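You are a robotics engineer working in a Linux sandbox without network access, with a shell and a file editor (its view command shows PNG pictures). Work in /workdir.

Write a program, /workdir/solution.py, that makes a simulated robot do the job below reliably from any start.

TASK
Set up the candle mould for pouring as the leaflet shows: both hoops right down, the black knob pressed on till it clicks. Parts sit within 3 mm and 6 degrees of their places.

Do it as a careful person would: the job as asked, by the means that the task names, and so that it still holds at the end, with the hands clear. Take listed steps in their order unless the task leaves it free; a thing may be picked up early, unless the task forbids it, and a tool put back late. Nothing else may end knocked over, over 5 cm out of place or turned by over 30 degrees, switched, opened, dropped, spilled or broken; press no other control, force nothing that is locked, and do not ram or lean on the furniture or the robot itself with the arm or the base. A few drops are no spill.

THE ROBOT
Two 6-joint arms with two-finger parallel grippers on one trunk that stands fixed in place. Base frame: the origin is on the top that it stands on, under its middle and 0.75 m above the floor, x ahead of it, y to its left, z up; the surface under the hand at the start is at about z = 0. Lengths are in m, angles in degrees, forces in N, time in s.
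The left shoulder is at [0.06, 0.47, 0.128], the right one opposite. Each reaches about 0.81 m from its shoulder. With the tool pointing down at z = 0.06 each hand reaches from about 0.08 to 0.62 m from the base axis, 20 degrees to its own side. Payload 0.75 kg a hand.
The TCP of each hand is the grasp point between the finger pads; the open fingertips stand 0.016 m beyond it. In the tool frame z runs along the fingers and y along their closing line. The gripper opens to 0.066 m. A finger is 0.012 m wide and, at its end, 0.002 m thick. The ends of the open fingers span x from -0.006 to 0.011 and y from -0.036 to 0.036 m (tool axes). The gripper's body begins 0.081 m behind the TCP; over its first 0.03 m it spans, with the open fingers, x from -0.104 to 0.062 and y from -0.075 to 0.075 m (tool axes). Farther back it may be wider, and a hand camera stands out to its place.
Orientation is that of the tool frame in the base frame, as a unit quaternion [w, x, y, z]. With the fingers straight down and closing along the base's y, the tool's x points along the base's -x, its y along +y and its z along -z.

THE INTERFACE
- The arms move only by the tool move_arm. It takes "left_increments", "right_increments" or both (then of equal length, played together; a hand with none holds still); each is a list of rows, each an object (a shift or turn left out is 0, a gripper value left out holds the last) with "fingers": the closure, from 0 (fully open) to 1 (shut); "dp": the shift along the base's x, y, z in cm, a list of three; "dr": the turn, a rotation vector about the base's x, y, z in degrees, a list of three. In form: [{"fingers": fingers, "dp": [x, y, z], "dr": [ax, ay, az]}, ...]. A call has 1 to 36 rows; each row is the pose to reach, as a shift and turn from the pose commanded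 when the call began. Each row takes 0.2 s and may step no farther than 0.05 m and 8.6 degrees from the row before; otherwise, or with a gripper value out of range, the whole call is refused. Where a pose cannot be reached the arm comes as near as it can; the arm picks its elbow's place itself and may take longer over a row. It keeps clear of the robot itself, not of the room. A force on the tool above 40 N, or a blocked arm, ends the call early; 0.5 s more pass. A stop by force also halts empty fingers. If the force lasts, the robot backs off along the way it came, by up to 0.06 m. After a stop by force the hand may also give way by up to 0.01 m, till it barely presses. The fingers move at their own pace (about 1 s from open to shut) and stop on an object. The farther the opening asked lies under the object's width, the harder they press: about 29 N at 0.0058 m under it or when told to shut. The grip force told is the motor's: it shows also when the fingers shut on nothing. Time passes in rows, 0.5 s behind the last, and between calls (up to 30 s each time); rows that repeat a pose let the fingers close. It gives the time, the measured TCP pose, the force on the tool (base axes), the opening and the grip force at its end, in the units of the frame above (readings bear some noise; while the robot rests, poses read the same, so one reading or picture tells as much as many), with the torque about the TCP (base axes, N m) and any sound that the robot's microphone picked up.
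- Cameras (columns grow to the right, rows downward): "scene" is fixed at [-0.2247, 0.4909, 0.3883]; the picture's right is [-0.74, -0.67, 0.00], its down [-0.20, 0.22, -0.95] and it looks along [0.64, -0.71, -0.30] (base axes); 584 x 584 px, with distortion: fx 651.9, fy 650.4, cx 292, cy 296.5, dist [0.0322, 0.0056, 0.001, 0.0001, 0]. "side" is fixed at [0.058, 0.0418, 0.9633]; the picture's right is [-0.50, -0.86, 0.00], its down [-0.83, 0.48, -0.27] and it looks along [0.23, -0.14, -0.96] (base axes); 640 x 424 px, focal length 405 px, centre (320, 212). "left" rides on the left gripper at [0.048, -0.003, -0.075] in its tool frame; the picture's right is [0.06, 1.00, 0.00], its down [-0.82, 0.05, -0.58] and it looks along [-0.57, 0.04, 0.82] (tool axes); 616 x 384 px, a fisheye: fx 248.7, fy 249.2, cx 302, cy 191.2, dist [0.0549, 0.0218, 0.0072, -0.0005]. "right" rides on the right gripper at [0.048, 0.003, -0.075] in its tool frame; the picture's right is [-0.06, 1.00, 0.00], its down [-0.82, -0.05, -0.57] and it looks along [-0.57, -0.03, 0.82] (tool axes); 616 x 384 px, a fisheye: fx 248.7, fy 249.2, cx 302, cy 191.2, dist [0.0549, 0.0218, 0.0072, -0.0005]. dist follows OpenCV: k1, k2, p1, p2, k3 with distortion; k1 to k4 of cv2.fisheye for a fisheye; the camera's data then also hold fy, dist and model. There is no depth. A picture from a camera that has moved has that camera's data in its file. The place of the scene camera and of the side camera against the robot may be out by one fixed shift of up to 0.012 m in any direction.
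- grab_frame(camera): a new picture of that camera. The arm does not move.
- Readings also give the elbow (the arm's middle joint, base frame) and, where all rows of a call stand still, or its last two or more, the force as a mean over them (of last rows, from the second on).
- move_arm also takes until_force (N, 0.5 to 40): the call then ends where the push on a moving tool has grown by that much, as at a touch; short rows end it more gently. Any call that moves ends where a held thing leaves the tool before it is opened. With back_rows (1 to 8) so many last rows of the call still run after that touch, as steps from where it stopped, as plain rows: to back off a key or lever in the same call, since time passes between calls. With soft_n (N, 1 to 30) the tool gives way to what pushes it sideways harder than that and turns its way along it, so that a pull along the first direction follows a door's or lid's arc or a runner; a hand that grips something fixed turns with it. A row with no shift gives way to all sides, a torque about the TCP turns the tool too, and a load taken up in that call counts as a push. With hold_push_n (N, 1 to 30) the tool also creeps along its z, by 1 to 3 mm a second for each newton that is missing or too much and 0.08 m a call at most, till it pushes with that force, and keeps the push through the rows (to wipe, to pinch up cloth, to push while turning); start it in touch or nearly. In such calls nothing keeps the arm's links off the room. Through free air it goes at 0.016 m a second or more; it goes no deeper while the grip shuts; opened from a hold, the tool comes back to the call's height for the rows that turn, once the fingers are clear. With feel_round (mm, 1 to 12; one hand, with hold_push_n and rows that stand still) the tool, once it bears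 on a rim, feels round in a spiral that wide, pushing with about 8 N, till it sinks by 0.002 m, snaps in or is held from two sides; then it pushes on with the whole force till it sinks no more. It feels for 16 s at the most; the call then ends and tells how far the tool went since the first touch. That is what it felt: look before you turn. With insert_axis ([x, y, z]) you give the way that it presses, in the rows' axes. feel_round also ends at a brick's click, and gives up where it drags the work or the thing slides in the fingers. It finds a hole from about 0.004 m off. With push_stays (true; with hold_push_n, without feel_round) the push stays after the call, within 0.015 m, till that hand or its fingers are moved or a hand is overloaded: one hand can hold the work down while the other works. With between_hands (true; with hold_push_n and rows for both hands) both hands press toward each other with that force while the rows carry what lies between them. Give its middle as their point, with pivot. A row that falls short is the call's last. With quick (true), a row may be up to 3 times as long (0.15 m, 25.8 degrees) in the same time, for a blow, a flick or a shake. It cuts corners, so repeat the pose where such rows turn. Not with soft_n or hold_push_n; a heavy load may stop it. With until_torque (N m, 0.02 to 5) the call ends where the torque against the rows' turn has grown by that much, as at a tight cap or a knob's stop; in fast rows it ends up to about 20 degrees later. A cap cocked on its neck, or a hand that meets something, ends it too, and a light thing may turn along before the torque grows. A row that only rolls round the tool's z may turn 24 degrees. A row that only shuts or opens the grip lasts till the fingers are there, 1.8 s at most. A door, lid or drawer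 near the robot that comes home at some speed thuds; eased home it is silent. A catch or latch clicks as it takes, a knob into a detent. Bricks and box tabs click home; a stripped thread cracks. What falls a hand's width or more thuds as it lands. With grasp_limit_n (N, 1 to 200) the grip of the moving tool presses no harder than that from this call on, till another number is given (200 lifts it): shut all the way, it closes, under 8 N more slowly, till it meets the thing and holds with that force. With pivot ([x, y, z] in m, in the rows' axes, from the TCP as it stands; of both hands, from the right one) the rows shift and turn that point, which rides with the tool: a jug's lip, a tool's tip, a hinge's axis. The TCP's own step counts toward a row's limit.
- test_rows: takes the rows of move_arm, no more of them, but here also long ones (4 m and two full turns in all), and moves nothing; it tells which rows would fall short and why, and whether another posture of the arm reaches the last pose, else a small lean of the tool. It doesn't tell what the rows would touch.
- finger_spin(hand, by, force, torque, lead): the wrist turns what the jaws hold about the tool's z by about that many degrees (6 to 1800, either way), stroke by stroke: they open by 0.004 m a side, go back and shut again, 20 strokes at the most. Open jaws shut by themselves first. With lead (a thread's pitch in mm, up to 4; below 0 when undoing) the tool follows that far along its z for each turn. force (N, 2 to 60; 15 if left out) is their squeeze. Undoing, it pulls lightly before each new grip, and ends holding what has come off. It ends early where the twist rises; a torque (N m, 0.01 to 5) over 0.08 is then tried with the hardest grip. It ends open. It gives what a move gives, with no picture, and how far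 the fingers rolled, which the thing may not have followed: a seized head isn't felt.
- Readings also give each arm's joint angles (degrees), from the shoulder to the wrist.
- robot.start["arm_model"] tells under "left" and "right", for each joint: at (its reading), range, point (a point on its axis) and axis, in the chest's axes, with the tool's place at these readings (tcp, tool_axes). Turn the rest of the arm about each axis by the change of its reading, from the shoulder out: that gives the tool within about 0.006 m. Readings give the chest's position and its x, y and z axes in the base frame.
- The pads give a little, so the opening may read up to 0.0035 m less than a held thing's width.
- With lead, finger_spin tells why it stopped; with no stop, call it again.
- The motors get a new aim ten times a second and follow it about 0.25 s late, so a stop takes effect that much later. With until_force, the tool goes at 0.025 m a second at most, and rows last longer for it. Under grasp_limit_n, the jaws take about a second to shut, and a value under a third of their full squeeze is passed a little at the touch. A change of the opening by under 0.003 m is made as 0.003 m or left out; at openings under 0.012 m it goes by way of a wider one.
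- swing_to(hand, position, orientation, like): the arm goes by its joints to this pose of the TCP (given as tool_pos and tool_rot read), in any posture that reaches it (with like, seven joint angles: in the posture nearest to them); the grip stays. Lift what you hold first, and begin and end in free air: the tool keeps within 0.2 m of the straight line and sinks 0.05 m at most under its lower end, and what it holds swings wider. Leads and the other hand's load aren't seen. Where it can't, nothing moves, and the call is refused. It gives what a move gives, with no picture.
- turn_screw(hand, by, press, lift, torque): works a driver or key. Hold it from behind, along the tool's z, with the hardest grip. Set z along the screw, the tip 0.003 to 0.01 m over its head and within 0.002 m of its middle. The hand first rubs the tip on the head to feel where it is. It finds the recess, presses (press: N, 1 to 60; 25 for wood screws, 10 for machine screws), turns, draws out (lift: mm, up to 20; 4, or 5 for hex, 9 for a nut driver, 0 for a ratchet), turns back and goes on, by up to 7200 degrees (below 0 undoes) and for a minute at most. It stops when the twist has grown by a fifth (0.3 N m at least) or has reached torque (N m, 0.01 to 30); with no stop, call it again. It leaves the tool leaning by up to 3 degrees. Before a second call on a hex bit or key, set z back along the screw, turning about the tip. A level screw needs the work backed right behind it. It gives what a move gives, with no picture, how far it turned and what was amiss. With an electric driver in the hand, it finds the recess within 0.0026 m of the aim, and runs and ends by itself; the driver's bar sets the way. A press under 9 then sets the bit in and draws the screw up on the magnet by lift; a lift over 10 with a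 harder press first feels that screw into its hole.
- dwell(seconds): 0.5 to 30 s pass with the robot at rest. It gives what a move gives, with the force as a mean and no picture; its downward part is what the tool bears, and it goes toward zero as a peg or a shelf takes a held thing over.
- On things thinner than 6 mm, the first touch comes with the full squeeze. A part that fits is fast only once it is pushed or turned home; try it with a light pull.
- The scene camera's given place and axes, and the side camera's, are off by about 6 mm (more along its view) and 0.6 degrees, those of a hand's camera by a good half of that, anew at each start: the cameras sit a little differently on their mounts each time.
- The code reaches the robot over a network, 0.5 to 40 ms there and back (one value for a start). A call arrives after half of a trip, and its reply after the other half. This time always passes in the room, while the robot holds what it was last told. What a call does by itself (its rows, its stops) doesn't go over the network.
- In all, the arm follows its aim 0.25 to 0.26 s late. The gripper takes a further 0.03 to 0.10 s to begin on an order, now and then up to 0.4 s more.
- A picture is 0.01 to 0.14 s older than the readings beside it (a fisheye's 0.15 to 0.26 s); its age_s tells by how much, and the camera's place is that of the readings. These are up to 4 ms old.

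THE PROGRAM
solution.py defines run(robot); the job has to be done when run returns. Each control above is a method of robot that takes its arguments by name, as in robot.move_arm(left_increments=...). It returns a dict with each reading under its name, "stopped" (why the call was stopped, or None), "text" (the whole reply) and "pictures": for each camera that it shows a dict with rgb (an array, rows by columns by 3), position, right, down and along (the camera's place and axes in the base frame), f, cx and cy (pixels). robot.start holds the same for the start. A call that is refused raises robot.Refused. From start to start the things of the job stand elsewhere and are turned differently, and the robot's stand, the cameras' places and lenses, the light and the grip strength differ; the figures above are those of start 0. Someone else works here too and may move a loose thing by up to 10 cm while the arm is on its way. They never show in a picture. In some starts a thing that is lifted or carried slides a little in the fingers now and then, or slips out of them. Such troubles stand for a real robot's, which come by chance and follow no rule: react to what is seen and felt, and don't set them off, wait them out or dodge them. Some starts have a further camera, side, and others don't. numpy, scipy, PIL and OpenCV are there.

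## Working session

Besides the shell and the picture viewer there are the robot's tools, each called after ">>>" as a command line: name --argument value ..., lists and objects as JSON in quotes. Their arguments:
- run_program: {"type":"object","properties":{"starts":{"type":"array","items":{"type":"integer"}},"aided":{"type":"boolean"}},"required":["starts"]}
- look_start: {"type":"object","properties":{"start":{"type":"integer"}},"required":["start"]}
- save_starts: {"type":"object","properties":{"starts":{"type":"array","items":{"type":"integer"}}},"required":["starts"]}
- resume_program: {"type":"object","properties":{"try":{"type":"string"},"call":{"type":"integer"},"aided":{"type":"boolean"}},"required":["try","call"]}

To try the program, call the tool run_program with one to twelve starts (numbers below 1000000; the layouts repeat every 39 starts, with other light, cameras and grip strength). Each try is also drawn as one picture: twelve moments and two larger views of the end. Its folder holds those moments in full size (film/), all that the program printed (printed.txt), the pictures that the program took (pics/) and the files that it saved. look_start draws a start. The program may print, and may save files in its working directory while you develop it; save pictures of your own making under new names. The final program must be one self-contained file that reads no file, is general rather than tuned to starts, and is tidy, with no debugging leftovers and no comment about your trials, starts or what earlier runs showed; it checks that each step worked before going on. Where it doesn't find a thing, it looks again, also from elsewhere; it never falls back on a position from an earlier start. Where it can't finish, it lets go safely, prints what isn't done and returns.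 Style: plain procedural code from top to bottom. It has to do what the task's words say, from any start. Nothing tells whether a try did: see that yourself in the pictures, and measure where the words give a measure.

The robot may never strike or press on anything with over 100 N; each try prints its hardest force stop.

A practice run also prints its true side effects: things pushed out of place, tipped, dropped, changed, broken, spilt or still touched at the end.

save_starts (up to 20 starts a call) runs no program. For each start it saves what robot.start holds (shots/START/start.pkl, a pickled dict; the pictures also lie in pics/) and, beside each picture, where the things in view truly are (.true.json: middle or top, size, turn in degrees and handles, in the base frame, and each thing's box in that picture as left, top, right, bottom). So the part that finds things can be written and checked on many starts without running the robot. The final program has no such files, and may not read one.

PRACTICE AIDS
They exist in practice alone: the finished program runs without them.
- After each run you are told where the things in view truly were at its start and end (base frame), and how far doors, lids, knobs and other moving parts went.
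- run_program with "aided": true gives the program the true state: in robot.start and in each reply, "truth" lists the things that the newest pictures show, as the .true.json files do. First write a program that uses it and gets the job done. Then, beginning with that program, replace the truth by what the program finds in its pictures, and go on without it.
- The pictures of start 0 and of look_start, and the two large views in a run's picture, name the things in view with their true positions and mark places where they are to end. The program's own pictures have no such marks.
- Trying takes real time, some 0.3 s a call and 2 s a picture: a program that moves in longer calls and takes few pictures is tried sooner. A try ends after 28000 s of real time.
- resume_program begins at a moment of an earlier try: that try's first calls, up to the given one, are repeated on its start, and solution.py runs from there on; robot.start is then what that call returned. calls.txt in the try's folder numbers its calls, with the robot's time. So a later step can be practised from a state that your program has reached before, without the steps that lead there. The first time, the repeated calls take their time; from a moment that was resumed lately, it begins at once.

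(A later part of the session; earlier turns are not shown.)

```bash
cd /workdir; cat src/e_plan.py
```

```text
# ---------------------------------------------------------------- planning

# For each part, heights of its foot in mm: where it is clear of the mould, where it meets the rim that it has
# to pass, the stages that it is lowered by and where it rests; and the yaws that it may have, if it shows one.
SEATS = {"pin": dict(clear=42, rim=25, stages=[12.5], rest=15),
         "first half": dict(clear=47, rim=35, stages=[30, 22.5], rest=25, yaws=[-90]),
         "second half": dict(clear=47, rim=35, stages=[30, 22.5], rest=25, yaws=[90]),
         "large hoop": dict(clear=188, rim=125, stages=[119, 105, 91, 81, 70], rest=35),
         "small hoop": dict(clear=188, rim=125, stages=[119, 107, 95, 83], rest=86.5),
         "collar": dict(clear=188, rim=125, stages=[119, 110], rest=113),
         "bar": dict(clear=186, rim=171, stages=[165, 153, 138], rest=141, yaws=[90, -90]),
         "knob": dict(clear=186, rim=171, stages=[165, 156], rest=157.5)}
DETOUR = 3.0

# The hand as boxes (x from, x to, y from, y to, z from, z to); a finger's y counts from its tip.
FINGER_BOXES = np.array([(-4, 12, 0, 4, 8, 16), (-9, 14, 0, 10, -5, 8), (-15, 17, 1, 17, -22, -5),
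                         (-22, 21, 2, 26, -40, -22), (-28, 28, 5, 30, -81, -40)]) * MM
PALM_BOXES = np.array([(-104, 62, -75, 75, -150, -81), (34, 66, -20, 20, -100, -66), (-50, 50, -50, 50, -240, -150)]) * MM
SIZE = dict(pin=(17.3, 156), half=(23, 100), red=(28.4, 16), blue=(26.5, 16), collar=(29, 28), bar=(33.5, 14), knob=(10, 21))
WIDTH = dict(pin=6, half=42, red=56.8, blue=53, collar=58, bar=16, knob=19.8)
GRIP_HEIGHT = dict(pin=92, half=90, red=14, blue=11, collar=17, bar=10, knob=12)
MOST_TILT = dict(pin=30, half=10, red=10, blue=20, collar=40, bar=10, knob=20)
PAD = np.array([4.5, 0, 9]) * MM
ALL_ROUND = np.arange(0, 360, 15) * DEG


def surface_points(b):
    """Points over a body's outside, some millimetres apart."""
    points = []
    for s in b["solids"]:
        if "profile" in s:
            for A, B in zip(s["profile"], np.roll(s["profile"], -1, 0)):
                for r, z in np.linspace(A, B, int(norm(B - A) / (7 * MM)) + 1, endpoint=False):
                    a = np.linspace(-1, 1, int(r / (1.2 * MM)) + 3) * (np.pi / 2 if s["half"] else np.pi)
                    points.append(np.c_[r * np.cos(a), r * np.sin(a), 0 * a + z] + s["at"])
        elif s["tone"] != "green":
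            points += [np.linspace(A, B, int(norm(B - A) / (7 * MM)) + 2) for A, B in s["lines"]]
    return world(b, np.vstack(points))


def obstacles(without=None):
    """Points on all that stands on the board, and on the slope behind it that is kept for the leaflet."""
    z, y = np.meshgrid(np.arange(0, 0.27, 0.015), np.arange(-0.25, 0.25, 0.015))
    slope = np.c_[0.203 + 0.63 * z.ravel(), y.ravel(), z.ravel()]
    bodies = [SCENE["board"], SCENE["base"]] + [part for name, part in PARTS.items() if name != without]
    return np.vstack([slope] + [surface_points(b) for b in bodies])


def hand_boxes(opening):
    return np.vstack([FINGER_BOXES + np.array([0, 0, 1, 1, 0, 0]) * opening / 2, PALM_BOXES])


def clearance(tool, opening, cloud, held=None):
    """The least gap between the hand, with what it holds, and the points."""
    X = local(tool, cloud)
    X = X[(np.abs(X[:, :2]) < 0.14).all(1) & (X[:, 2] < 0.05)]
    X[:, 1] = np.abs(X[:, 1])
    boxes = hand_boxes(opening)
    gap = norm(np.maximum(0, np.maximum(boxes[:, ::2] - X[:, None], X[:, None] - boxes[:, 1::2]))).min(initial=0.035)
    if held:
        radius, height = np.array(SIZE[held["kind"]]) * MM
        X = local(carried(tool, held), cloud)
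        beside, beyond = norm(X[:, :2]) - radius, np.maximum(-X[:, 2], X[:, 2] - height)
        gap = min(gap, np.hypot(np.maximum(beside, 0), np.maximum(beyond, 0)).min())
    return gap


def palm_height(tool):
    corners = np.array([(b[i], s * b[3], b[k]) for b in PALM_BOXES for i in (0, 1) for s in (-1, 1) for k in (4, 5)])
    return world(tool, corners)[:, 2].min()


def lowest_point(part):
    radius, height = np.array(SIZE[part["kind"]]) * MM
    upness = part["R"][2, 2]
    return part["p"][2] + min(0, height * upness) - radius * np.sqrt(max(0, 1 - upness ** 2))


def headroom(tool, held=None):
    """How high the hand, with what it holds, is over the mat."""
    tips = world(tool, lattice([-1, 11.3], [-34, 34], [15.6]) * MM)[:, 2].min()
    return min(palm_height(tool), tips, lowest_point(carried(tool, held)) if held else np.inf) - MAT


def raised(pose, dz):
    return dict(pose, p=pose["p"] + dz * UP)


def tool_for(part, held):
    """The tool's pose that gives a held part the pose of part."""
    R = part["R"] @ held["R"].T
    return dict(p=part["p"] - R @ held["p"], R=R)


def grip(kind, yaw, tilt):
    """A part's pose in the tool's axes when it is taken from this side, with this tilt."""
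    R = upright(yaw, tilt).T
    height = GRIP_HEIGHT[kind] + 2 * abs(np.sin(2 * tilt))
    if kind == "pin":
        height = max(50, 156 - (156 - height) / np.cos(tilt))
    off_seam = 8.0 if kind == "half" else 0.0
    return dict(p=PAD - R @ [off_seam, 0, height] * MM, R=R, kind=kind, solids=SHAPES[kind], cost=2 * abs(tilt))


def grips(kind):
    """All grips on a kind of part, in groups that differ only by a turn that the part doesn't show."""
    if kind in ("half", "bar"):
        return [[grip(kind, yaw, 0)] for yaw in (0, np.pi)]
    return [[grip(kind, yaw, tilt) for yaw in ALL_ROUND] for tilt in np.arange(0, 41, 10) * DEG]


def approach_opening(kind):
    return min(FULL_OPENING, (WIDTH[kind] + (30 if kind == "pin" else 14)) * MM)


def strain(hand, poses):
    """How awkward the poses are for the arm; infinite if one is out of reach."""
    worst = 0
    for pose in poses:
        q = joints_to(hand, pose)
        if q is None or palm_height(pose) < MAT + 0.008:
            return np.inf
        q = q / DEG
        worst = max(worst, max(0, 45 - q[2]) / 15 + max(0, q[2] - 150) / 15 + (q[3] / 45) ** 2
                    + max(0, 30 - q[4]) / 15 + (q[5] / 200) ** 2 + max(0, abs(q[5]) - 150) / 8)
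    return worst


def pose_cost(hand, poses, kind, cloud):
    """How awkward and how crowded the poses are for a hand that is open for a part of this kind."""
    cost = strain(hand, poses)
    gap = min(clearance(pose, approach_opening(kind), cloud) for pose in poses) if cost < np.inf else 0
    return cost + 3 * max(0, 1 - gap / 0.018) ** 2 + (4 * MM / gap) ** 2 if gap > 1.5 * MM else np.inf


def lifted(hand, pose, z):
    """The pose at another height, drawn toward the shoulder as far as the arm's reach asks; None if that fails."""
    back = ARM[hand]["errors"][6:8] - pose["p"][:2]
    for share in np.arange(0, 0.45, 0.03):
        moved = dict(p=np.r_[pose["p"][:2] + share * back, z], R=pose["R"])
        q = joints_to(hand, moved)
        if q is not None and q[2] > 25 * DEG:
            return moved
    return None


def ways_between(hand, start, goal):
    """Lists of waypoints that go up, across (round about, perhaps) and down; short and low ones first."""
    way = goal["p"] - start["p"] + 1e-9
    side = np.cross(UP, way) / norm(way[:2])
    lowest = 0 if ARM[hand]["holds"] or norm(way[:2]) < 0.04 else 0.15
    ups, downs = ([pose for pose in [end] + [lifted(hand, end, z) for z in np.arange(end["p"][2] + 0.025, 0.335, 0.025)]
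                   if pose and pose["p"][2] > lowest] for end in (start, goal))
    halfway = tool_at(ARM[hand]["errors"], (ARM[hand]["q"] + joints_to(hand, goal)) / 2)["R"]
    bends = [[lifted(hand, dict(p=start["p"] + way / 2 + bend * side, R=halfway), z)]
             for bend in (0, -0.06, 0.06, -0.12, 0.12, -0.2, 0.2) for z in np.arange(0.05, 0.335, 0.04) if z > lowest]
    ways = [[start, up] + bend + [down, goal] for up in ups for down in downs for bend in [[]] + bends if all(bend)]

    def effort(poses):
        p = np.array([pose["p"] for pose in poses])
        return norm(np.diff(p, axis=0)) @ (0.4 + p[1:, 2] + p[:-1, 2]) + 0.01 * len(p)
    return sorted(ways, key=effort)


def route(hand, goal, opening):
    """Waypoints on a clear way to a tool pose.  Near its ends the way may be as tight as they are."""
    arm, cloud, start = ARM[hand], obstacles(), tool_of(hand)
    if joints_to(hand, goal) is None:
        raise RuntimeError(f"the {hand} hand can't reach {goal['p'].round(3)}")

    def gap(tool):
        return min(clearance(tool, opening, cloud, arm["holds"]), headroom(tool, arm["holds"]))

    def leeway(a, b):
        q = [arm["q"] if pose is start else joints_to(hand, pose) for pose in (a, b)]
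        tools = [tool_at(arm["errors"], q) for q in joint_path(hand, *q, 0.015)]
        gaps = [(gap(tool), min(tight + 0.2 * norm(tool["p"] - p) for p, tight in ends)) for tool in tools]
        return min((gap for gap, enough in gaps if gap < enough), default=np.inf)

    ends = [(pose["p"], 0.7 * gap(pose) - 0.001) for pose in (start, goal)]
    ways, known = ways_between(hand, start, goal), {}
    for margin in (0.02, 0.01, 0.005):
        for poses in ways:
            legs = [(a, b) for a, b in zip(poses, poses[1:]) if a is not b]
            for a, b in sorted(legs, key=lambda leg: (id(leg[0]), id(leg[1])) not in known):
                if (id(a), id(b)) not in known:
                    known[id(a), id(b)] = leeway(a, b)
                if known[id(a), id(b)] < margin:
                    break
            else:
                return [b for _, b in legs]
    raise RuntimeError(f"the {hand} hand finds no clear way")


def viewpoint(hand, point, back, height, swing=0.0):
    """A tool pose from which the camera looks at a point from the side of its own arm."""
    away = point[:2] - ARM[hand]["errors"][6:8]
    yaw = np.arctan2(away[1], away[0]) + swing
    for more, tilt in lattice(np.arange(0, 0.4, 0.03), np.array([0, 10, 20]) * DEG):
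        pose = dict(p=np.r_[point[:2], height] - rz(yaw)[:, 0] * (back + more), R=upright(yaw, tilt))
        if strain(hand, [pose]) < 1 and clearance(pose, FULL_OPENING, obstacles()) > 0.015:
            return pose
    raise RuntimeError(f"the {hand} hand finds no place to look from")


def standing(kind, spot, yaw=0.0):
    return dict(body(SHAPES[kind], np.r_[spot, MAT], rz(yaw)), kind=kind)


def hover(part, held):
    """The tool's pose straight over its grip on a part, with the fingertips clear of the part's top."""
    tool = tool_for(part, held)
    top = world(part, np.outer([0, SIZE[part["kind"]][1] * MM], UP))[:, 2].max()
    return raised(tool, max(0.045, top + 0.04 - tool["p"][2]))


def handling_cost(hand, part, held, cloud):
    """How awkward it is for a hand to take the part up, or put it down, with this grip."""
    tool = tool_for(part, held)
    return pose_cost(hand, [tool, raised(tool, 0.02), hover(part, held)], part["kind"], cloud)


def cheapest(options):
    return min(options, key=lambda option: option[0])


def seat_plan(hand, name, held, cloud):
    """The best yaw at which a hand can bring the part it holds to its seat, as (cost, yaw).  Only the right can."""
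    seat, options = SEATS[name], [(np.inf, 0)]
    cloud = cloud[norm(cloud[:, :2]) > 0.035]
    if hand == "right" and -held["R"][2, 2] > np.cos((MOST_TILT[held["kind"]] + 8) * DEG):
        for yaw in np.array(seat["yaws"]) * DEG if "yaws" in seat else ALL_ROUND:
            poses = [tool_for(dict(p=z * MM * UP, R=rz(yaw)), held) for z in (seat["stages"][-1], seat["clear"])]
            options.append((pose_cost(hand, poses, held["kind"], cloud), yaw))
    return cheapest(options)


def take_plan(name, part, cloud, hands=HANDS, detour=DETOUR):
    """The best hand and grip for a part, as (cost, hand, grip); one that can't seat it costs a detour."""
    best = (np.inf, None, None)
    for group in grips(part["kind"]):
        for hand in hands:
            if group[0]["cost"] < best[0]:
                cost, held = cheapest((handling_cost(hand, part, held, cloud), held) for held in group)
                if cost + held["cost"] < best[0]:
                    cost += held["cost"] + min(seat_plan(hand, name, held, cloud)[0], detour)
                    best = cheapest([best, (cost, hand, held)])
    return best


def rest_plan(hand, name, held):
    """Where on the mat a hand should stand its part so that the right hand can take it and seat it."""
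    kind, cloud, best = KINDS[name], obstacles(name), (np.inf, None)
    spots = lattice(np.arange(-0.12, 0.16, 0.02), span(0.34, 0.02))
    room = cKDTree(cloud[:, :2]).query(spots)[0] - SIZE[kind][0] * MM
    spots = spots[(room > 0.018) & (np.abs(spots).max(1) > 0.08)]
    reach = np.max([norm(spots - ARM[h]["errors"][6:8]) for h in (hand, "right")], 0)
    for spot in spots[np.argsort(np.abs(reach - 0.4))]:
        options = [(handling_cost(hand, part, held, cloud), part) for part in (standing(kind, spot, yaw) for yaw in ALL_ROUND)]
        for cost, part in sorted(options, key=lambda option: option[0])[:8 if kind in ("half", "bar") else 1]:
            if cost < best[0]:
                best = cheapest([best, (cost + take_plan(name, part, cloud, ["right"], np.inf)[0], part)])
        if best[0] < 1:
            break
    if best[1] is None:
        raise RuntimeError(f"there is no place to stand the {name}")
    return best[1]
```

```bash
cd /workdir; cat src/f_do.py src/x_run.py src/z_dev.py
```

```text
# ---------------------------------------------------------------- handling

def closure(opening):
    return float(np.clip(1 - opening / FULL_OPENING, 0, 1))


def set_fingers(robot, hand, opening):
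    arm = ARM[hand]
    return send(robot, hand, [arm["q"] - sag(arm["q"]) + arm["bias"]] * (4 if opening else 7), closure(opening))


def retire(robot, hand):
    home = robot_pose(hand, *PARK[hand])
    if norm(tool_of(hand)["p"] - home["p"]) > 0.03:
        go(robot, hand, route(hand, home, ARM[hand]["opening"]))


def travel(robot, hand, goal, opening=None):
    """Take a hand to a pose by a clear way, with the other arm out of it."""
    retire(robot, "left" if hand == "right" else "right")
    poses = route(hand, goal, max(opening or 0, ARM[hand]["opening"]))
    go(robot, hand, poses, None if opening is None else closure(opening))


def settle(robot, hand, goal, point, tolerance, tries=5):
    """Nudge the tool until its point lies, sideways, within tolerance of where the goal pose has it."""
    for attempt in range(tries):
        miss = world(goal, point) - world(tool_of(hand), point)
        if norm(miss[:2]) < tolerance and abs(miss[2]) < 1.5 * MM:
            break
        go(robot, hand, [goal], step=0.004)
    trace("settle", attempt, world(goal, point) - world(tool_of(hand), point))


def view(robot, hand, point, back, height, swing=0.0):
    travel(robot, hand, viewpoint(hand, point, back, height, swing), FULL_OPENING)
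    return look(robot, hand)


def held_part(hand):
    return carried(tool_of(hand), ARM[hand]["holds"])


def gripping(hand, kind):
    return -7 < ARM[hand]["opening"] / MM - WIDTH[kind] < 3 and ARM[hand]["opening"] > 2.5 * MM


def check_held(robot, hand):
    """Measure how the part sits in the fingers; it may have slid or swung."""
    cam = look(robot, hand)
    tool, held = cam["tool"], ARM[hand]["holds"]
    part, others = carried(tool, held), surroundings(cam, held["name"])
    turns = lattice([0], span(12, 1.0), [0]) * DEG @ tool["R"].T
    shifts = lattice(span(6, 1.2), [0], span(10, 2.0)) * MM @ tool["R"].T
    moved = best_shift([cam], part, others, world(tool, PAD), turns, shifts)
    cov = spread([1.5, 3, 2], [2, 0.7, 2], tool["R"])
    same, moved = (refine([cam], guess, others, cov, FINE, local(guess, world(tool, PAD))) for guess in (part, moved))
    part = moved if moved["support"] > 1.08 * same["support"] else same
    trace("held", cam, part, held)
    if not gripping(hand, held["kind"]):
        raise RuntimeError("it is no longer in the fingers")
    ARM[hand]["holds"] = relative(tool, part)
    return cam


def check_base(cam):
    """The base has a little play in its brackets: note where it is now."""
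    cov = spread([0.01, 0.01, 0.3], [0.4, 0.4, 0.01])
    base = refine([cam], SCENE["base"], [SCENE["board"]] + things(cam), cov, FINE)
    trace("base", cam, base)
    SCENE["base"] = base


def check_loose(cam, name):
    """Note where a loose part is now, or give it up as lost if it isn't about where it was."""
    was = PARTS[name]
    part = fit_standing([cam], was, name)
    trace("fit", cam, part, was)
    if part["fit"] < 0.22:
        LAST_SEEN[name] = PARTS.pop(name)["p"]
        raise RuntimeError("it isn't where it was")
    PARTS[name] = part if was["kind"] in ("half", "bar") else dict(part, R=was["R"])


def in_sight(hand, tool, point):
    cam = dict(ARM[hand]["lens"], **carried(tool, ARM[hand]["mount"]))
    return in_view(cam, project(cam, point + 0.02 * np.vstack([np.eye(3), -np.eye(3)]))).all()


def search(robot, name):
    """Look for a part: first round where it was last seen, then all over the board."""
    cams, near = [], LAST_SEEN.get(name)
    if near is not None:
        hand = min(HANDS, key=lambda h: norm(near - ARM[h]["errors"][6:9]) + 0.1 * (h == "left"))
        for back, swing in ((0.06, 0), (0.0, 50 * DEG), (0.0, -50 * DEG)):
            cams.append(view(robot, hand, near, back, 0.24, swing))
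            if len(cams) > 1 and find(cams, name):
                return
    for hand in HANDS:
        for pose in SURVEY[hand]:
            travel(robot, hand, robot_pose(hand, *pose), FULL_OPENING)
            cams.append(look(robot, hand))
    if not find(cams, name):
        raise LookupError("it is nowhere to be seen")


def take(robot, name):
    kind = KINDS[name]
    cost, hand, held = take_plan(name, PARTS[name], obstacles(name))
    trace("take", name, cost, hand, held)
    if hand is None:
        raise RuntimeError("neither hand can get at it")
    if in_sight(hand, hover(PARTS[name], held), PARTS[name]["p"]):
        travel(robot, hand, hover(PARTS[name], held), approach_opening(kind))
        check_loose(look(robot, hand), name)
    else:
        check_loose(view(robot, hand, PARTS[name]["p"], 0.05, 0.2), name)
        travel(robot, hand, hover(PARTS[name], held), approach_opening(kind))
    go(robot, hand, [hover(PARTS[name], held), tool_for(PARTS[name], held)], step=0.012)
    check_loose(look(robot, hand), name)
    settle(robot, hand, tool_for(PARTS[name], held), PAD, 1.0 * MM, 3)
    set_fingers(robot, hand, 0)
    trace("shut", hand, ARM[hand]["opening"])
    if not gripping(hand, kind):
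        raise RuntimeError("the fingers missed it")
    LAST_SEEN[name] = PARTS[name]["p"]
    ARM[hand]["holds"] = relative(tool_of(hand), PARTS.pop(name))
    go(robot, hand, [raised(tool_of(hand), 0.02)], step=0.012)


def let_go(robot, hand):
    part = held_part(hand)
    set_fingers(robot, hand, approach_opening(part["kind"]))
    PARTS[part["name"]], ARM[hand]["holds"] = part, None
    withdraw(robot, hand)


def withdraw(robot, hand):
    """Draw the empty hand back along its fingers until nothing is near them."""
    tool, cloud, goal = tool_of(hand), obstacles(), None
    for back in np.arange(0.02, 0.15, 0.01):
        pose = dict(tool, p=world(tool, [0, 0, -back]))
        if joints_to(hand, pose) is None:
            break
        goal = pose
        if clearance(pose, 0, cloud) > 0.016 and headroom(pose) > 0.03:
            break
    if goal:
        go(robot, hand, [goal], step=0.012)


def put_down(robot, hand, name):
    """Stand the held part on the mat, where the right hand can take it well."""
    arm = ARM[hand]
    place = rest_plan(hand, name, arm["holds"])
    travel(robot, hand, raised(tool_for(place, arm["holds"]), 0.02))
    check_held(robot, hand)
    settle(robot, hand, raised(tool_for(place, arm["holds"]), 0.005), arm["holds"]["p"], 2 * MM, 2)
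    go(robot, hand, [raised(tool_for(place, arm["holds"]), -0.002)], step=0.004, free=False)
    trace("foot", "put", held_part(hand))
    let_go(robot, hand)
    PARTS[name] = dict(PARTS[name], p=np.r_[PARTS[name]["p"][:2], MAT], R=place["R"])


def over_base(hand, z, yaw, aside=0.0):
    """The tool's pose that stands the held part over the base, its foot z mm high and aside mm off the axis."""
    p = SCENE["base"]["p"] * [1, 1, 0] + rz(yaw) @ [aside, 0, z] * MM
    return tool_for(dict(p=p, R=rz(yaw)), ARM[hand]["holds"])


def dip(robot, hand, yaw):
    """Dip the pin's spigot into its hole with the shoulder alone, so that no other joint jerks it aside."""
    arm = ARM[hand]
    way = jacobian(chain(arm["q"] + arm["errors"][:6]), held_part(hand)["p"] - arm["errors"][6:9])[3:, 1]
    start = over_base(hand, SEATS["pin"]["rim"], yaw)
    settle(robot, hand, dict(start, p=start["p"] + 2.5 * MM * way / way[2]), arm["holds"]["p"], 0.45 * MM, 8)
    swing = (SEATS["pin"]["rim"] * MM - 4 * MM - held_part(hand)["p"][2]) / way[2]
    drive(robot, hand, [arm["q"] + [0, share * swing, 0, 0, 0, 0] for share in (0.4, 0.7, 1)], free=False)
    trace("foot", "dip", held_part(hand))
    return held_part(hand)["p"][2] / MM < SEATS["pin"]["rim"] - 1.7


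def lower(robot, hand, name, yaw, aside):
    """Lower the held part by its stages.  False if it comes to rest too high."""
    seat = SEATS[name]
    if name != "pin":
        settle(robot, hand, over_base(hand, seat["rim"] + 2.5, yaw, aside), ARM[hand]["holds"]["p"], 0.6 * MM)
    elif not dip(robot, hand, yaw):
        return False
    for z in seat["stages"]:
        go(robot, hand, [over_base(hand, z, yaw, aside)], step=0.004, free=False)
        trace("foot", z, held_part(hand))
        if held_part(hand)["p"][2] / MM > max(z, seat["rest"]) + 3.4:
            return False
    return True


def press_home(robot, hand, yaw):
    """Press the knob harder and harder until it clicks."""
    for z in (152, 148, 143, 137, 130):
        reply = go(robot, hand, [over_base(hand, z, yaw)], step=0.003, free=False)
        trace("foot", z, held_part(hand))
        if "snap" in SCENE["heard"] or "click" in SCENE["heard"]:
            return True
    return False


def seat_part(robot, hand, name, yaw):
    """Bring the held part over the mould, line it up by sight and lower it; lift it and try again if it sticks."""
    seat, half = SEATS[name], KINDS[name] == "half"
    aside = 0.5 if half else 0.0
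    travel(robot, hand, over_base(hand, seat["clear"], yaw, 55 if half else 0))
    check_base(check_held(robot, hand))
    if half or seat["clear"] - seat["rim"] > 30:
        go(robot, hand, [over_base(hand, seat["clear"], yaw, 55 if half else 0),
                         over_base(hand, seat["rim"] + 9, yaw, 8 if half else 0)], step=0.01)
        check_base(check_held(robot, hand))
    for _ in range(12):
        SCENE["heard"] = ""
        if lower(robot, hand, name, yaw, aside) and (name != "knob" or press_home(robot, hand, yaw)):
            let_go(robot, hand)
            return
        go(robot, hand, [over_base(hand, seat["rim"] + 7, yaw, 3 * aside)], step=0.006, free=False)
        check_base(check_held(robot, hand))
    raise RuntimeError("it won't go down")


def judge(robot, hand, name, yaw):
    """Look at the mould from the side and note where the part has come to rest.  True if that is its place."""
    seat = SEATS[name]
    place = dict(PARTS[name], p=SCENE["base"]["p"] * [1, 1, 0] + seat["rest"] * MM * UP, R=rz(yaw))
    PARTS[name] = place
    cam = view(robot, hand, place["p"], 0.09, 0.16 if seat["rest"] < 100 else 0.21)
    others = surroundings(cam, name)
    part = best_shift([cam], place, others, place["p"], np.zeros((1, 3)), np.outer(np.arange(-2, 45), UP) * MM)
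    part = refine([cam], part, others, spread([2, 2, 4], [0.6, 0.6, 3]), FINE)
    trace("judge", cam, part, place)
    return True


def recover(robot):
    """After a mishap: forget a part that has left the fingers, and draw an empty hand up."""
    for hand, arm in ARM.items():
        if arm["holds"]:
            heed(robot.dwell(seconds=1.0))
            if not gripping(hand, arm["holds"]["kind"]):
                LAST_SEEN[arm["holds"]["name"]], arm["holds"] = held_part(hand)["p"] * [1, 1, 0], None
        if not arm["holds"] and tool_of(hand)["p"][2] < 0.2:
            set_fingers(robot, hand, min(FULL_OPENING, max(arm["opening"] + 0.01, 0.03)))
            withdraw(robot, hand)


def install(robot, name):
    """Get one part into its place, whatever state it is in."""
    for _ in range(14):
        hand = next((hand for hand in HANDS if ARM[hand]["holds"]), None)
        trace("mark", name)
        try:
            if hand:
                cost, yaw = seat_plan(hand, name, ARM[hand]["holds"], obstacles(name))
                if cost > DETOUR:
                    put_down(robot, hand, name)
                else:
                    seat_part(robot, hand, name, yaw)
                    if judge(robot, hand, name, yaw):
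                        return True
            elif name in PARTS:
                take(robot, name)
            else:
                search(robot, name)
        except RuntimeError as trouble:
            print(f"{name}: {trouble}")
            trace("trouble", name)
            recover(robot)
    return False


def run(robot):
    wake(robot)
    cams = get_bearings(robot)
    for name in reversed(KINDS):
        find(cams, name)
    for name in KINDS:
        if not install(robot, name):
            print("Not done:", name)
            break
    for hand in HANDS:
        retire(robot, hand)
# ======== development harness (not part of the final program)
import pickle as _pk, os as _os, time as _time, copy as _copy, builtins as _bi
_LOG=[]; _HOOK=[]; _OUT=[]
_REPLAY=_os.environ.get('REPLAY')
def _note(*a):
    t=' '.join(str(x) for x in a); _OUT.append(t)
    if _REPLAY: _bi.print(t)
def print(*a):
    _note('!!',*a)
    if not _REPLAY: _bi.print('[%d]'%(len(_LOG)-1),' '.join(map(str,a)).replace('the commanded pose is now the measured one','')[:110])
def trace(tag,*a):
    for h in _HOOK: h(tag,*a)
class _Rec:
    def __init__(s,robot): s._r=robot; s.start=robot.start; s.Refused=robot.Refused; _LOG.append(('start',{},robot.start))
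    def __getattr__(s,n):
        f=getattr(s._r,n)
        def call(**k):
            r=f(**k); _LOG.append((n,k,r))
            ex=[l for l in r['text'].split('\n') if not l.startswith(('t:','left_','right_','chest','left joints','right joints'))]
            if n!='grab_frame' and (ex or r['stopped']): _note('  call',len(_LOG)-1,ex)
            return r
        return call
_run=run
def run(robot):
    t0=_time.process_time()
    try: _run(_Rec(robot))
    except Exception:
        import traceback; _note(traceback.format_exc()); print(traceback.format_exc().strip().split('\n')[-1])
    finally:
        _note('cpu %.0f s, calls %d, pictures %d'%(_time.process_time()-t0,len(_LOG)-1,_npic()))
        if not _REPLAY: _pk.dump(_LOG,open('log.pkl','wb')); open('notes.txt','w').write('\n'.join(_OUT)+'\n')
def _say(tag,*a):
    f=lambda v,k=1e3: '('+' '.join('%.1f'%(x*k) for x in v)+')'
    if tag=='settle': _note('  settle',a[0],f(a[1]))
    if tag=='register' and (a[1]['fit']<0.45 or a[2]<6 and norm(relative(a[1],a[0])['p']-a[0]['p'])>0.003): _note('  register pic%d %.2f/%.0f'%(_npic(),a[1]['fit'],a[1]['support']),f(relative(a[1],a[0])['p']-a[0]['p']))
    if tag in('fit','judge'): _note('  %s pic%d %s %.2f/%.0f'%(tag,_npic(),a[1].get('name'),a[1]['fit'],a[1]['support']),f(a[1]['p']),'moved',f(a[1]['p']-a[2]['p']),f(rotvec(a[1]['R']@a[2]['R'].T),1/DEG))
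    if tag=='held':
        h=relative(a[0]['tool'],a[1]); _note('  held pic%d %s %.2f/%.0f'%(_npic(),a[1]['name'],a[1]['fit'],a[1]['support']),'at',f(a[1]['p']),'change',f(h['p']-a[2]['p']),f(rotvec(h['R']@a[2]['R'].T),1/DEG))
    if tag=='base' and norm(a[1]['p']-SCENE['base']['p'])>0.0007: _note('  base %.2f/%.0f'%(a[1]['fit'],a[1]['support']),f(a[1]['p']))
    if tag=='take': _note('  take',a[0],'%.2f'%a[1],a[2],a[3] and 'tilt %.0f'%(np.arccos(-a[3]['R'][2,2])/DEG),f(PARTS[a[0]]['p']))
    if tag=='shut': _note('  shut %.1f'%(a[1]*1e3))
    if tag=='foot': _note('  foot',a[0],f(a[1]['p']),_LOG[-1][2]['left_contact_force' if ARM['left']['holds'] else 'right_contact_force'])
    if tag=='mark':
        _note('== %s (call %d, pic %d)'%(a[0],len(_LOG)-1,_npic()))
        if not _REPLAY: _pk.dump((ARM,SCENE,PARTS,LAST_SEEN),open('mark_%d.pkl'%(len(_LOG)-1),'wb'))
def _npic(): return sum(n=='grab_frame' for n,k,r in _LOG)
def _resume(robot,path):
    a,s,p,l=_pk.load(open('/workdir/runs/'+path,'rb')); ARM.update(a); SCENE.update(s); PARTS.update(p); LAST_SEEN.update(l)
_HOOK.append(_say)
```

```bash
cd /workdir; ls runs; cat dev/show.py dev/collect.py dev/replay.py dev/rp.py; cat runs/016_start49/notes.txt | head -60; nproc; free -g
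```

```text
003_start36
004_start0
005_start0
005_start4
006_start0
007_start1
007_start2
008_start1
009_start0
009_start14
009_start22
009_start25
010_start0
010_start25
011_start0
012_start0
013_start0
014_start0
015_start1
015_start23
015_start5
015_start6
016_start42
016_start43
016_start45
016_start46
016_start48
016_start49
016_start55
016_start57
016_start67
016_start77
"""show.py RUN:pic,pic ... [z] [raw]"""
from collect import *
S=load(); ims=[]
for a in sys.argv[1:]:
    if ':' not in a: continue
    run,pics=a.split(':'); D=collect(run)
    for p in map(int,pics.split(',')):
        es=[e for e in D['events'] if e['pic']==p]; sets=[]
        if es:
            e=es[-1]; state(S,e); cam=full(S,D,e['cam'],p)
            if 'raw' not in sys.argv: sets=[(S.seen_edges(cam,e['part'],S.surroundings(cam,e['part'].get('name')))['uv'],(255,0,255)),(S.seen_edges(cam,S.body(S.BOARD+S.BASE),S.things(cam))['uv'],(0,255,255))]
        else: cam=dict(img=D['rgb'][p-1].astype(np.float32))
        ims.append(draw(cam,sets,2.2 if 'z' in sys.argv else 1,(175,0,435,220) if 'z' in sys.argv else None,text=f'{run[4:]} {p}'))
tile(ims,3)
"""Replay runs with their own solution.py and store every picture with the state at that time."""
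from rp import *
import copy,io,contextlib
def collect(run):
    out=f'/workdir/runs/{run}/cams.pkl'
    if os.path.exists(out): return pickle.load(open(out,'rb'))
    S=load(f'/workdir/runs/{run}/solution.py'); D=dict(events=[],survey=None)
    def slim(cam): return {k:v for k,v in cam.items() if k not in('img','green','looks','grain','free')}
    def hook(tag,*a):
        if tag in('fit','held','judge'): D['events'].append(dict(tag=tag,pic=S._npic(),cam=slim(a[0]),part=a[1],was=a[2],PARTS=dict(S.PARTS),SCENE=dict(S.SCENE),holds={h:S.ARM[h]['holds'] for h in S.HANDS}))
    gb=S.get_bearings
    def g(robot):
        c=gb(robot); D['survey']=[slim(x) for x in c]; return c
    S.get_bearings=g; S._HOOK.append(hook); F=Fake(run)
    with contextlib.redirect_stdout(io.StringIO()):
        try: S.run(F)
        except End: pass
    D['rgb']=[list(r['pictures'].values())[0]['rgb'] for n,k,r in F.L if n=='grab_frame']
    pickle.dump(D,open(out,'wb')); return D
def full(S,D,cam,pic):
    img=S.blur(D['rgb'][pic-1],0.6); return dict(cam,img=img,green=S.greenness(img))
def survey(S,D): return [full(S,D,c,i+1) for i,c in enumerate(D['survey'])]
def state(S,e):
    S.PARTS.clear(); S.PARTS.update(e['PARTS']); S.SCENE.update(e['SCENE'])
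    for h in S.HANDS: S.ARM[h]['holds']=e['holds'][h]
if __name__=='__main__':
    from multiprocessing import Pool
    def f(r): collect(r); return r
    with Pool(2) as p: print(p.map(f,sys.argv[1:]))
from rp import *
S=load(); ims=[]
want=[int(a) for a in sys.argv[2:] if a.isdigit()]
def hook(tag,*a):
    if tag in('fit','held') and S._npic() in want:
        cam,b=a[0],a[1]; e=S.seen_edges(cam,b,S.surroundings(cam,b.get('name')))
        e2=S.seen_edges(cam,S.body(S.BOARD+S.BASE),S.things(cam))
        ims.append(draw(cam,[(e['uv'],(255,0,255)),(e2['uv'],(0,255,255))] if 'raw' not in sys.argv else [],3 if 'z' in sys.argv else 1.5,(190,10,420,220) if 'z' in sys.argv else (90,0,520,300),text=f'{S._npic()} {tag}'))
S._HOOK.append(hook)
try: S.run(Fake(sys.argv[1]))
except End: pass
if ims: tile(ims,3)
import pickle,sys,os,numpy as np,cv2,importlib.util
from PIL import Image
np.set_printoptions(precision=2,suppress=True,linewidth=200)
os.environ['REPLAY']='1'
def load(path='/workdir/solution.py'):
    sp=importlib.util.spec_from_file_location('sol',path); m=importlib.util.module_from_spec(sp); sp.loader.exec_module(m); return m
class End(BaseException): pass
class Fake:
    Refused=type('Refused',(Exception,),{})
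    def __init__(s,run): s.L=pickle.load(open(f'/workdir/runs/{run}/log.pkl','rb')); s.start=s.L[0][2]; s.i=0
    def __getattr__(s,n):
        def call(**k):
            s.i+=1
            if s.i>=len(s.L) or s.L[s.i][0]!=n: print('replay ends at',s.i,n); raise End()
            return s.L[s.i][2]
        return call
def draw(cam,sets,s=2,box=None,gamma=0.8,text=''):
    x0,y0,x1,y1=box or (0,0,616,384)
    im=(255*(np.clip(cam['img'][y0:y1,x0:x1],0,255)/255.)**gamma).astype(np.uint8)
    im=cv2.resize(im,None,fx=s,fy=s,interpolation=cv2.INTER_CUBIC)
    for uv,col in sets:
        for u,v in uv:
            if abs(u)<2000 and abs(v)<2000: cv2.circle(im,(int(((u-x0+.5)*s-.5)*16),int(((v-y0+.5)*s-.5)*16)),10,col,-1,cv2.LINE_AA,4)
    cv2.putText(im,text,(4,14),0,.5,(255,255,0),1,cv2.LINE_AA)
    return im
def tile(ims,cols,out='/workdir/pics/m.png'):
    w=max(i.shape[1] for i in ims);h=max(i.shape[0] for i in ims)
    W=np.zeros((h*((len(ims)+cols-1)//cols),w*min(cols,len(ims)),3),np.uint8)
    for k,im in enumerate(ims): W[(k//cols)*h:(k//cols)*h+im.shape[0],(k%cols)*w:(k%cols)*w+im.shape[1]]=im if im.ndim==3 else im[...,None]
    Image.fromarray(W).save(out)
  register pic11 0.71/584 (-2.9 1.0 -0.0)
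== pin (call 25, pic 11)
  take pin 3.02 left tilt 0 (-4.6 222.6 9.0)
  fit pic12 pin 0.63/154 (-4.9 222.2 9.0) moved (-0.3 -0.4 0.0) (0.0 0.2 0.4)
  fit pic13 pin 0.66/299 (-5.0 222.1 9.6) moved (-0.1 -0.2 0.6) (0.2 0.3 -1.7)
  settle 0 (0.9 -0.1 0.4)
  shut 4.8
== pin (call 31, pic 13)
  held pic14 pin 0.59/205 at (-119.9 120.4 27.2) change (0.1 -0.3 -0.4) (-0.1 0.1 0.0)
  settle 1 (1.6 -0.5 -0.5)
  foot put (-120.1 117.8 10.2) [1.8, -5.0, 2.5]
== pin (call 37, pic 14)
  take pin 0.32 right tilt 0 (-120.1 117.8 9.0)
  fit pic15 pin 0.03/7 (-119.4 117.4 9.0) moved (0.7 -0.4 0.0) (0.0 0.0 -0.0)
!! pin: it isn't where it was
== pin (call 40, pic 15)
Traceback (most recent call last):
  File "solution.py", line 1535, in run
    try: _run(_Rec(robot))
         ~~~~^^^^^^^^^^^^^
  File "solution.py", line 1505, in run
    if not install(robot, name):
           ~~~~~~~^^^^^^^^^^^^^
  File "solution.py", line 1491, in install
    search(robot, name)
    ~~~~~~^^^^^^^^^^^^^
  File "solution.py", line 1325, in search
    raise LookupError("it is nowhere to be seen")
LookupError: it is nowhere to be seen

!! LookupError: it is nowhere to be seen
cpu 9 s, calls 70, pictures 29
2
               total        used        free      shared  buff/cache   available
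Mem:               3           0           2           0           0           3
Swap:              0           0           0
```

```bash
cd /workdir; head -50 runs/016_start45/notes.txt; echo; head -70 runs/016_start48/notes.txt; cat dev/plan39.py; cat dev/t10.py
```

```text
== pin (call 25, pic 11)
  take pin 4.41 left tilt 40 (156.9 130.8 9.1)
  fit pic12 pin 0.53/125 (156.4 131.6 9.5) moved (-0.5 0.7 0.4) (0.2 0.0 1.2)
  fit pic13 pin 0.63/294 (155.7 131.8 10.1) moved (-0.8 0.3 0.6) (0.2 0.1 0.0)
  settle 1 (0.2 -0.6 1.2)
  shut 4.6
== pin (call 33, pic 13)
  held pic14 pin 0.58/247 at (0.4 97.6 33.4) change (2.0 -0.6 2.3) (0.2 1.0 0.0)
  settle 1 (-0.3 1.6 -1.5)
  foot put (1.2 97.7 10.7) [0.3, 0.2, 1.2]
== pin (call 40, pic 14)
  take pin 0.38 right tilt 10 (1.2 97.7 9.0)
  fit pic15 pin 0.12/29 (3.3 95.7 8.9) moved (2.1 -2.0 -0.1) (0.0 -0.0 0.0)
!! pin: it isn't where it was
== pin (call 43, pic 15)
Traceback (most recent call last):
  File "solution.py", line 1535, in run
    try: _run(_Rec(robot))
         ~~~~^^^^^^^^^^^^^
  File "solution.py", line 1505, in run
    if not install(robot, name):
           ~~~~~~~^^^^^^^^^^^^^
  File "solution.py", line 1491, in install
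    search(robot, name)
    ~~~~~~^^^^^^^^^^^^^
  File "solution.py", line 1325, in search
    raise LookupError("it is nowhere to be seen")
LookupError: it is nowhere to be seen

!! LookupError: it is nowhere to be seen
cpu 9 s, calls 73, pictures 29

  register pic11 0.68/559 (-3.6 -0.8 1.4)
== pin (call 25, pic 11)
  take pin 1.13 right tilt 30 (159.2 85.7 9.0)
  fit pic12 pin 0.61/139 (160.0 85.9 9.6) moved (0.8 0.2 0.6) (-0.2 0.0 -0.1)
  fit pic13 pin 0.63/280 (159.4 85.6 9.2) moved (-0.6 -0.3 -0.3) (-0.3 0.1 1.8)
  settle 2 (0.1 -0.0 -1.0)
  shut 4.6
== pin (call 34, pic 13)
  held pic14 pin 0.68/275 at (-0.2 0.6 47.6) change (0.6 -0.1 -2.0) (0.0 1.5 -0.0)
  settle 3 (0.2 -0.0 0.5)
  foot dip (-0.3 -1.2 21.6) [-1.8, -1.3, -1.0]
  foot 12.5 (2.1 2.6 16.9) [0.9, 0.9, 3.4]
  judge pic15 pin 0.57/137 (0.1 -0.4 16.0) moved (0.0 -0.3 1.0) (-0.2 0.1 -0.0)
== first half (call 45, pic 15)
  take first half 0.16 right tilt 0 (-154.3 36.8 9.2)
  fit pic16 first half 0.41/107 (-153.8 37.2 9.0) moved (0.6 0.4 -0.2) (0.1 0.2 -3.5)
  fit pic17 first half 0.52/169 (-153.5 37.2 9.3) moved (0.3 0.0 0.3) (0.1 -0.0 1.4)
  settle 0 (0.0 -0.5 -0.3)
  shut 40.3
== first half (call 51, pic 17)
  held pic18 first half 0.36/116 at (0.7 -43.0 56.2) change (-13.9 -0.1 -9.5) (0.0 -11.1 -1.4)
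  held pic19 first half 0.29/95 at (-0.6 -5.8 47.7) change (0.5 1.2 -3.3) (-0.6 -0.5 -1.5)
  base 0.43/116 (0.7 0.8 0.0)
  settle 4 (-0.8 -1.9 -5.8)
  foot 30 (-1.9 -1.2 27.8) [-3.0, -3.5, -1.6]
  foot 22.5 (-1.2 -1.0 18.8) [0.8, 2.2, -0.4]
  judge pic20 first half 0.12/22 (0.6 0.8 29.5) moved (-0.1 -0.0 4.5) (-0.4 -0.4 -1.3)
== second half (call 66, pic 20)
  take second half 3.01 left tilt 0 (-112.1 276.3 8.7)
  fit pic21 second half 0.57/150 (-110.9 276.0 8.0) moved (1.2 -0.3 -0.8) (0.1 -0.1 -1.6)
  fit pic22 second half 0.61/240 (-110.7 276.0 9.0) moved (0.2 -0.0 1.0) (-0.1 0.0 -0.4)
  settle 1 (0.1 -0.1 -0.1)
  shut 39.5
== second half (call 74, pic 22)
  held pic23 second half 0.68/246 at (-120.7 121.5 28.3) change (-0.2 -0.2 0.2) (0.1 0.1 -0.0)
  settle 1 (0.2 -1.1 0.9)
  foot put (-119.7 120.2 8.3) [-1.3, 4.7, -1.8]
== second half (call 80, pic 23)
  take second half 0.26 right tilt 0 (-119.7 120.2 9.0)
  fit pic24 second half 0.67/171 (-119.9 120.5 8.0) moved (-0.2 0.3 -1.0) (-0.1 0.1 0.8)
  fit pic25 second half 0.72/282 (-119.6 120.6 8.8) moved (0.3 0.1 0.9) (0.0 -0.0 -0.6)
  settle 1 (-0.4 -0.2 0.7)
  shut 39.1
== second half (call 88, pic 25)
  held pic26 second half 0.76/267 at (0.1 57.1 43.9) change (-0.8 0.7 -0.1) (0.1 -0.1 0.2)
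  base 0.53/126 (0.4 -0.0 0.0)
  held pic27 second half 0.65/194 at (-1.1 6.3 41.9) change (0.3 0.0 0.1) (-0.0 0.2 -0.2)
  settle 1 (0.3 -0.0 0.8)
  foot 30 (0.8 -0.4 29.0) [1.1, 1.4, -0.6]
  foot 22.5 (1.1 1.7 24.8) [3.4, 5.0, 5.4]
  judge pic28 second half 0.59/81 (0.4 -0.1 24.9) moved (0.2 -0.0 -0.1) (-0.1 0.4 -0.9)
== large hoop (call 100, pic 28)
  take large hoop 0.03 right tilt 0 (-129.1 -193.0 9.1)
  fit pic29 large hoop 0.80/301 (-129.1 -193.7 9.6) moved (-0.0 -0.7 0.5) (-0.1 0.0 -0.0)
  fit pic30 large hoop 0.80/422 (-129.0 -193.3 10.1) moved (0.2 0.4 0.5) (-0.0 -0.0 5.2)
  settle 0 (-0.3 0.6 1.1)
  shut 55.9
== large hoop (call 106, pic 30)
  held pic31 large hoop 0.82/408 at (1.1 -1.3 185.9) change (-0.4 -1.2 0.6) (0.2 0.2 -0.0)
  held pic32 large hoop 0.82/400 at (0.1 -1.1 133.8) change (0.0 0.0 0.0) (0.0 0.0 -0.0)
  settle 2 (-0.4 -0.3 0.3)
  foot 119 (0.5 -0.0 118.3) [0.1, 1.7, -0.2]
  foot 105 (-0.7 -1.5 103.5) [-1.4, -1.2, -1.0]
  foot 91 (0.8 -0.8 90.7) [-0.2, -0.9, -1.4]
  foot 81 (0.1 -0.3 81.0) [2.4, 1.8, -1.5]
  foot 70 (0.0 0.1 70.4) [-1.3, 0.0, 0.0]
  judge pic33 large hoop 0.21/31 (0.1 -0.5 41.0) moved (0.0 -0.1 6.0) (-0.3 -1.6 0.0)
== small hoop (call 121, pic 33)
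  take small hoop 0.03 right tilt 0 (-17.2 -306.5 9.0)
  fit pic34 small hoop 0.50/178 (-17.0 -305.6 9.1) moved (0.2 0.9 0.1) (-0.0 -0.0 -0.0)
from rp import *
import json,time
from multiprocessing import Pool
S=load(); S._HOOK[:]=[]
from t10 import truth,NAME
def setup(n):
    st=pickle.load(open(f'/workdir/shots/{n}/start.pkl','rb'))
    class R: start=st
    S.wake(R); T=truth(n); b=[np.array(t['centre']) for t in T if t['name']=='mould base'][0]*[1,1,0]
    for h in S.HANDS: S.ARM[h]['errors'][6:9]=S.SHOULDER[h]-b
    hs=[t for t in T if t['name']=='mould half']
    for name,kind in S.KINDS.items():
        t=hs.pop() if kind=='half' and hs else next((t for t in T if t['name']==NAME[kind] and kind!='half'),None)
        if t is None: print(n,'no',name); continue
        if kind=='pin' and t['p'][2]<0.07: continue
        S.PARTS[name]=dict(S.standing(kind,t['p'][:2],np.radians(t['yaw'])),name=name)
    for h in S.HANDS: move(h,S.robot_pose(h,*S.PARK[h]))
def move(h,pose): S.ARM[h]['q']=S.joints_to(h,pose)
S.go=lambda robot,h,poses,**k: move(h,poses[-1])
def trav(h,goal,op):
    o='left' if h=='right' else 'right'; home=S.robot_pose(o,*S.PARK[o])
    if S.norm(S.tool_of(o)['p']-home['p'])>.03: S.route(o,home,.066); move(o,home)
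    r=S.route(h,goal,op); move(h,goal); return max(p['p'][2] for p in r)
def one(n):
    setup(n); out=f'{n:2}'; t0=time.time()
    for name,kind in S.KINDS.items():
        out+=' |'
        if name in S.PARTS:
          try:
            for k in range(4):
                cost,h,held=S.take_plan(name,S.PARTS[name],S.obstacles(name))
                if h is None: out+=' NONE'; break
                tilt=np.degrees(np.arccos(-held['R'][2,2])); out+=f' {h[0].upper()}'+(f'{tilt:.0f}' if tilt>1 else '')+(f'({cost%3:.1f})' if cost%3>.7 or cost>6 else '')
                hv=S.hover(S.PARTS[name],held)
                if not S.in_sight(h,hv,S.PARTS[name]['p']): out+='v'; trav(h,S.viewpoint(h,S.PARTS[name]['p'],.05,.2),.066)
                trav(h,hv,S.approach_opening(kind)); move(h,S.raised(S.tool_for(S.PARTS.pop(name),held),.02)); S.ARM[h]['holds']=held=dict(held,name=name)
                c,yaw=S.seat_plan(h,name,held,S.obstacles(name))
                if c<=S.DETOUR:
                    trav(h,S.over_base(h,S.SEATS[name]['clear'],yaw,55 if kind=='half' else 0),S.WIDTH[kind]*1e-3); S.ARM[h]['holds']=None
                    se=S.SEATS[name]; S.PARTS[name]=dict(S.body(S.SHAPES[kind],S.UP*se['rest']*1e-3,S.rz(yaw)),kind=kind,name=name)
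                    move(h,S.tool_for(dict(p=S.UP*se['stages'][-1]*1e-3,R=S.rz(yaw)),held)); S.withdraw(None,h); trav(h,S.viewpoint(h,S.PARTS[name]['p'],.09,.16 if se['rest']<100 else .21),.066); break
                pl=S.rest_plan(h,name,held); trav(h,S.raised(S.tool_for(pl,held),.02),S.WIDTH[kind]*1e-3); S.ARM[h]['holds']=None; S.PARTS[name]=dict(pl,name=name); move(h,S.hover(pl,held))
          except Exception as e:
            out+=' ERR '+str(e)[:40]; S.ARM[h]['holds']=None; move(h,S.robot_pose(h,*S.PARK[h]))
        else: out+=' -'
        se=S.SEATS[name]; S.PARTS[name]=dict(S.body(S.SHAPES[kind],S.UP*se['rest']*1e-3,S.rz(np.radians(se.get('yaws',[0])[0]))),kind=kind,name=name)
    return out+' %.0fs'%(time.time()-t0)
if __name__=='__main__':
    with Pool(2) as p:
        for o in p.imap(one,[int(a) for a in sys.argv[1:]] or [n for n in range(39) if n!=36]): print(o)
from rp import *
import json,time
S=load(); ims=[]
NAME={'pin':'wick pin','half':'mould half','red':'large hoop','blue':'small hoop','collar':'pouring collar','bar':'centring bar','knob':'wick knob'}
def truth(n):
    T=[]
    for f in sorted(os.listdir(f'/workdir/shots/{n%39}/pics')):
        if f.endswith('.true.json'):
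            for t in json.load(open(f'/workdir/shots/{n%39}/pics/'+f))['things']:
                if not any(u['name']==t['name'] and u['centre']==t['centre'] for u in T): T.append(t)
    b=np.array([t['centre'] for t in T if t['name']=='mould base'][0])*[1,1,0]
    return [dict(t,p=np.array(t['centre'])-b-(0.0115*S.rz(np.radians(t['yaw']))[:,0] if t['name']=='mould half' else 0)) for t in T]
if __name__=='__main__':
  for run in sys.argv[1:]:
    F=Fake(run); S.wake(F); cams=S.get_bearings(F); T=truth(int(run.split('start')[1]))
    m=cams[0]['img'][cams[0]['green']>.9]; print(run,np.median(m,0),np.median(m,0)/np.median(m,0).mean())
    S._HOOK[:]=[lambda tag,*a: ims.append((np.clip(a[1],0,1)*255).astype(np.uint8)[::-1,::-1]) if tag=='plan' and run==sys.argv[1] else 0]
    for kind in NAME:
        out=''
        for sc,b in S.candidates(cams,kind,4 if kind=='half' else 3):
            f=S.fit_standing(cams,b); t=min((t for t in T if t['name']==NAME[kind]),key=lambda t:S.norm(t['p'][:2]-f['p'][:2]))
            d=(f['p']-t['p'])[:2]*1e3
            out+=f" | {sc:.2f} fit {f['fit']:.2f}/{f['support']:.0f} "+(f"{d[0]:.1f},{d[1]:.1f}" if S.norm(d)<15 else 'FALSE')+(f" yaw {(np.degrees(np.arctan2(f['R'][1,0],f['R'][0,0]))-t['yaw']+90)%180-90:.1f}" if kind in('half','bar') and S.norm(d)<15 else '')
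        print(f'{kind:7}',out)
  tile(ims,3)
```

```bash
cd /workdir; ls runs/016_start49 runs/016_start49/film; sed -n 25,45p runs/016_start49/calls.txt | cut -c1-200; cd dev; python3 show.py 016_start49:13,14,15 016_start45:13,14,15
```

```text
runs/016_start49:
calls.txt
cams.pkl
film
film.png
log.pkl
mark_25.pkl
mark_31.pkl
mark_37.pkl
mark_40.pkl
notes.txt
pics
printed.txt
solution.py

runs/016_start49/film:
00_0s.png
01_13s.png
02_26s.png
03_45s.png
04_57s.png
05_72s.png
06_84s.png
07_99s.png
08_115s.png
09_143s.png
10_163s.png
11_173s.png
25 56.9 s move_arm
26 66.0 s move_arm
27 66.1 s grab_frame
28 69.7 s move_arm
29 69.7 s grab_frame
30 71.7 s move_arm
31 73.4 s move_arm
32 78.6 s move_arm
33 78.7 s grab_frame
34 80.9 s move_arm
35 82.7 s move_arm
36 84.0 s move_arm
37 87.3 s move_arm
38 94.0 s move_arm
39 99.2 s move_arm
40 99.2 s grab_frame
41 103.4 s move_arm
42 103.5 s grab_frame
43 107.5 s move_arm
44 107.5 s grab_frame
45 114.5 s move_arm
```

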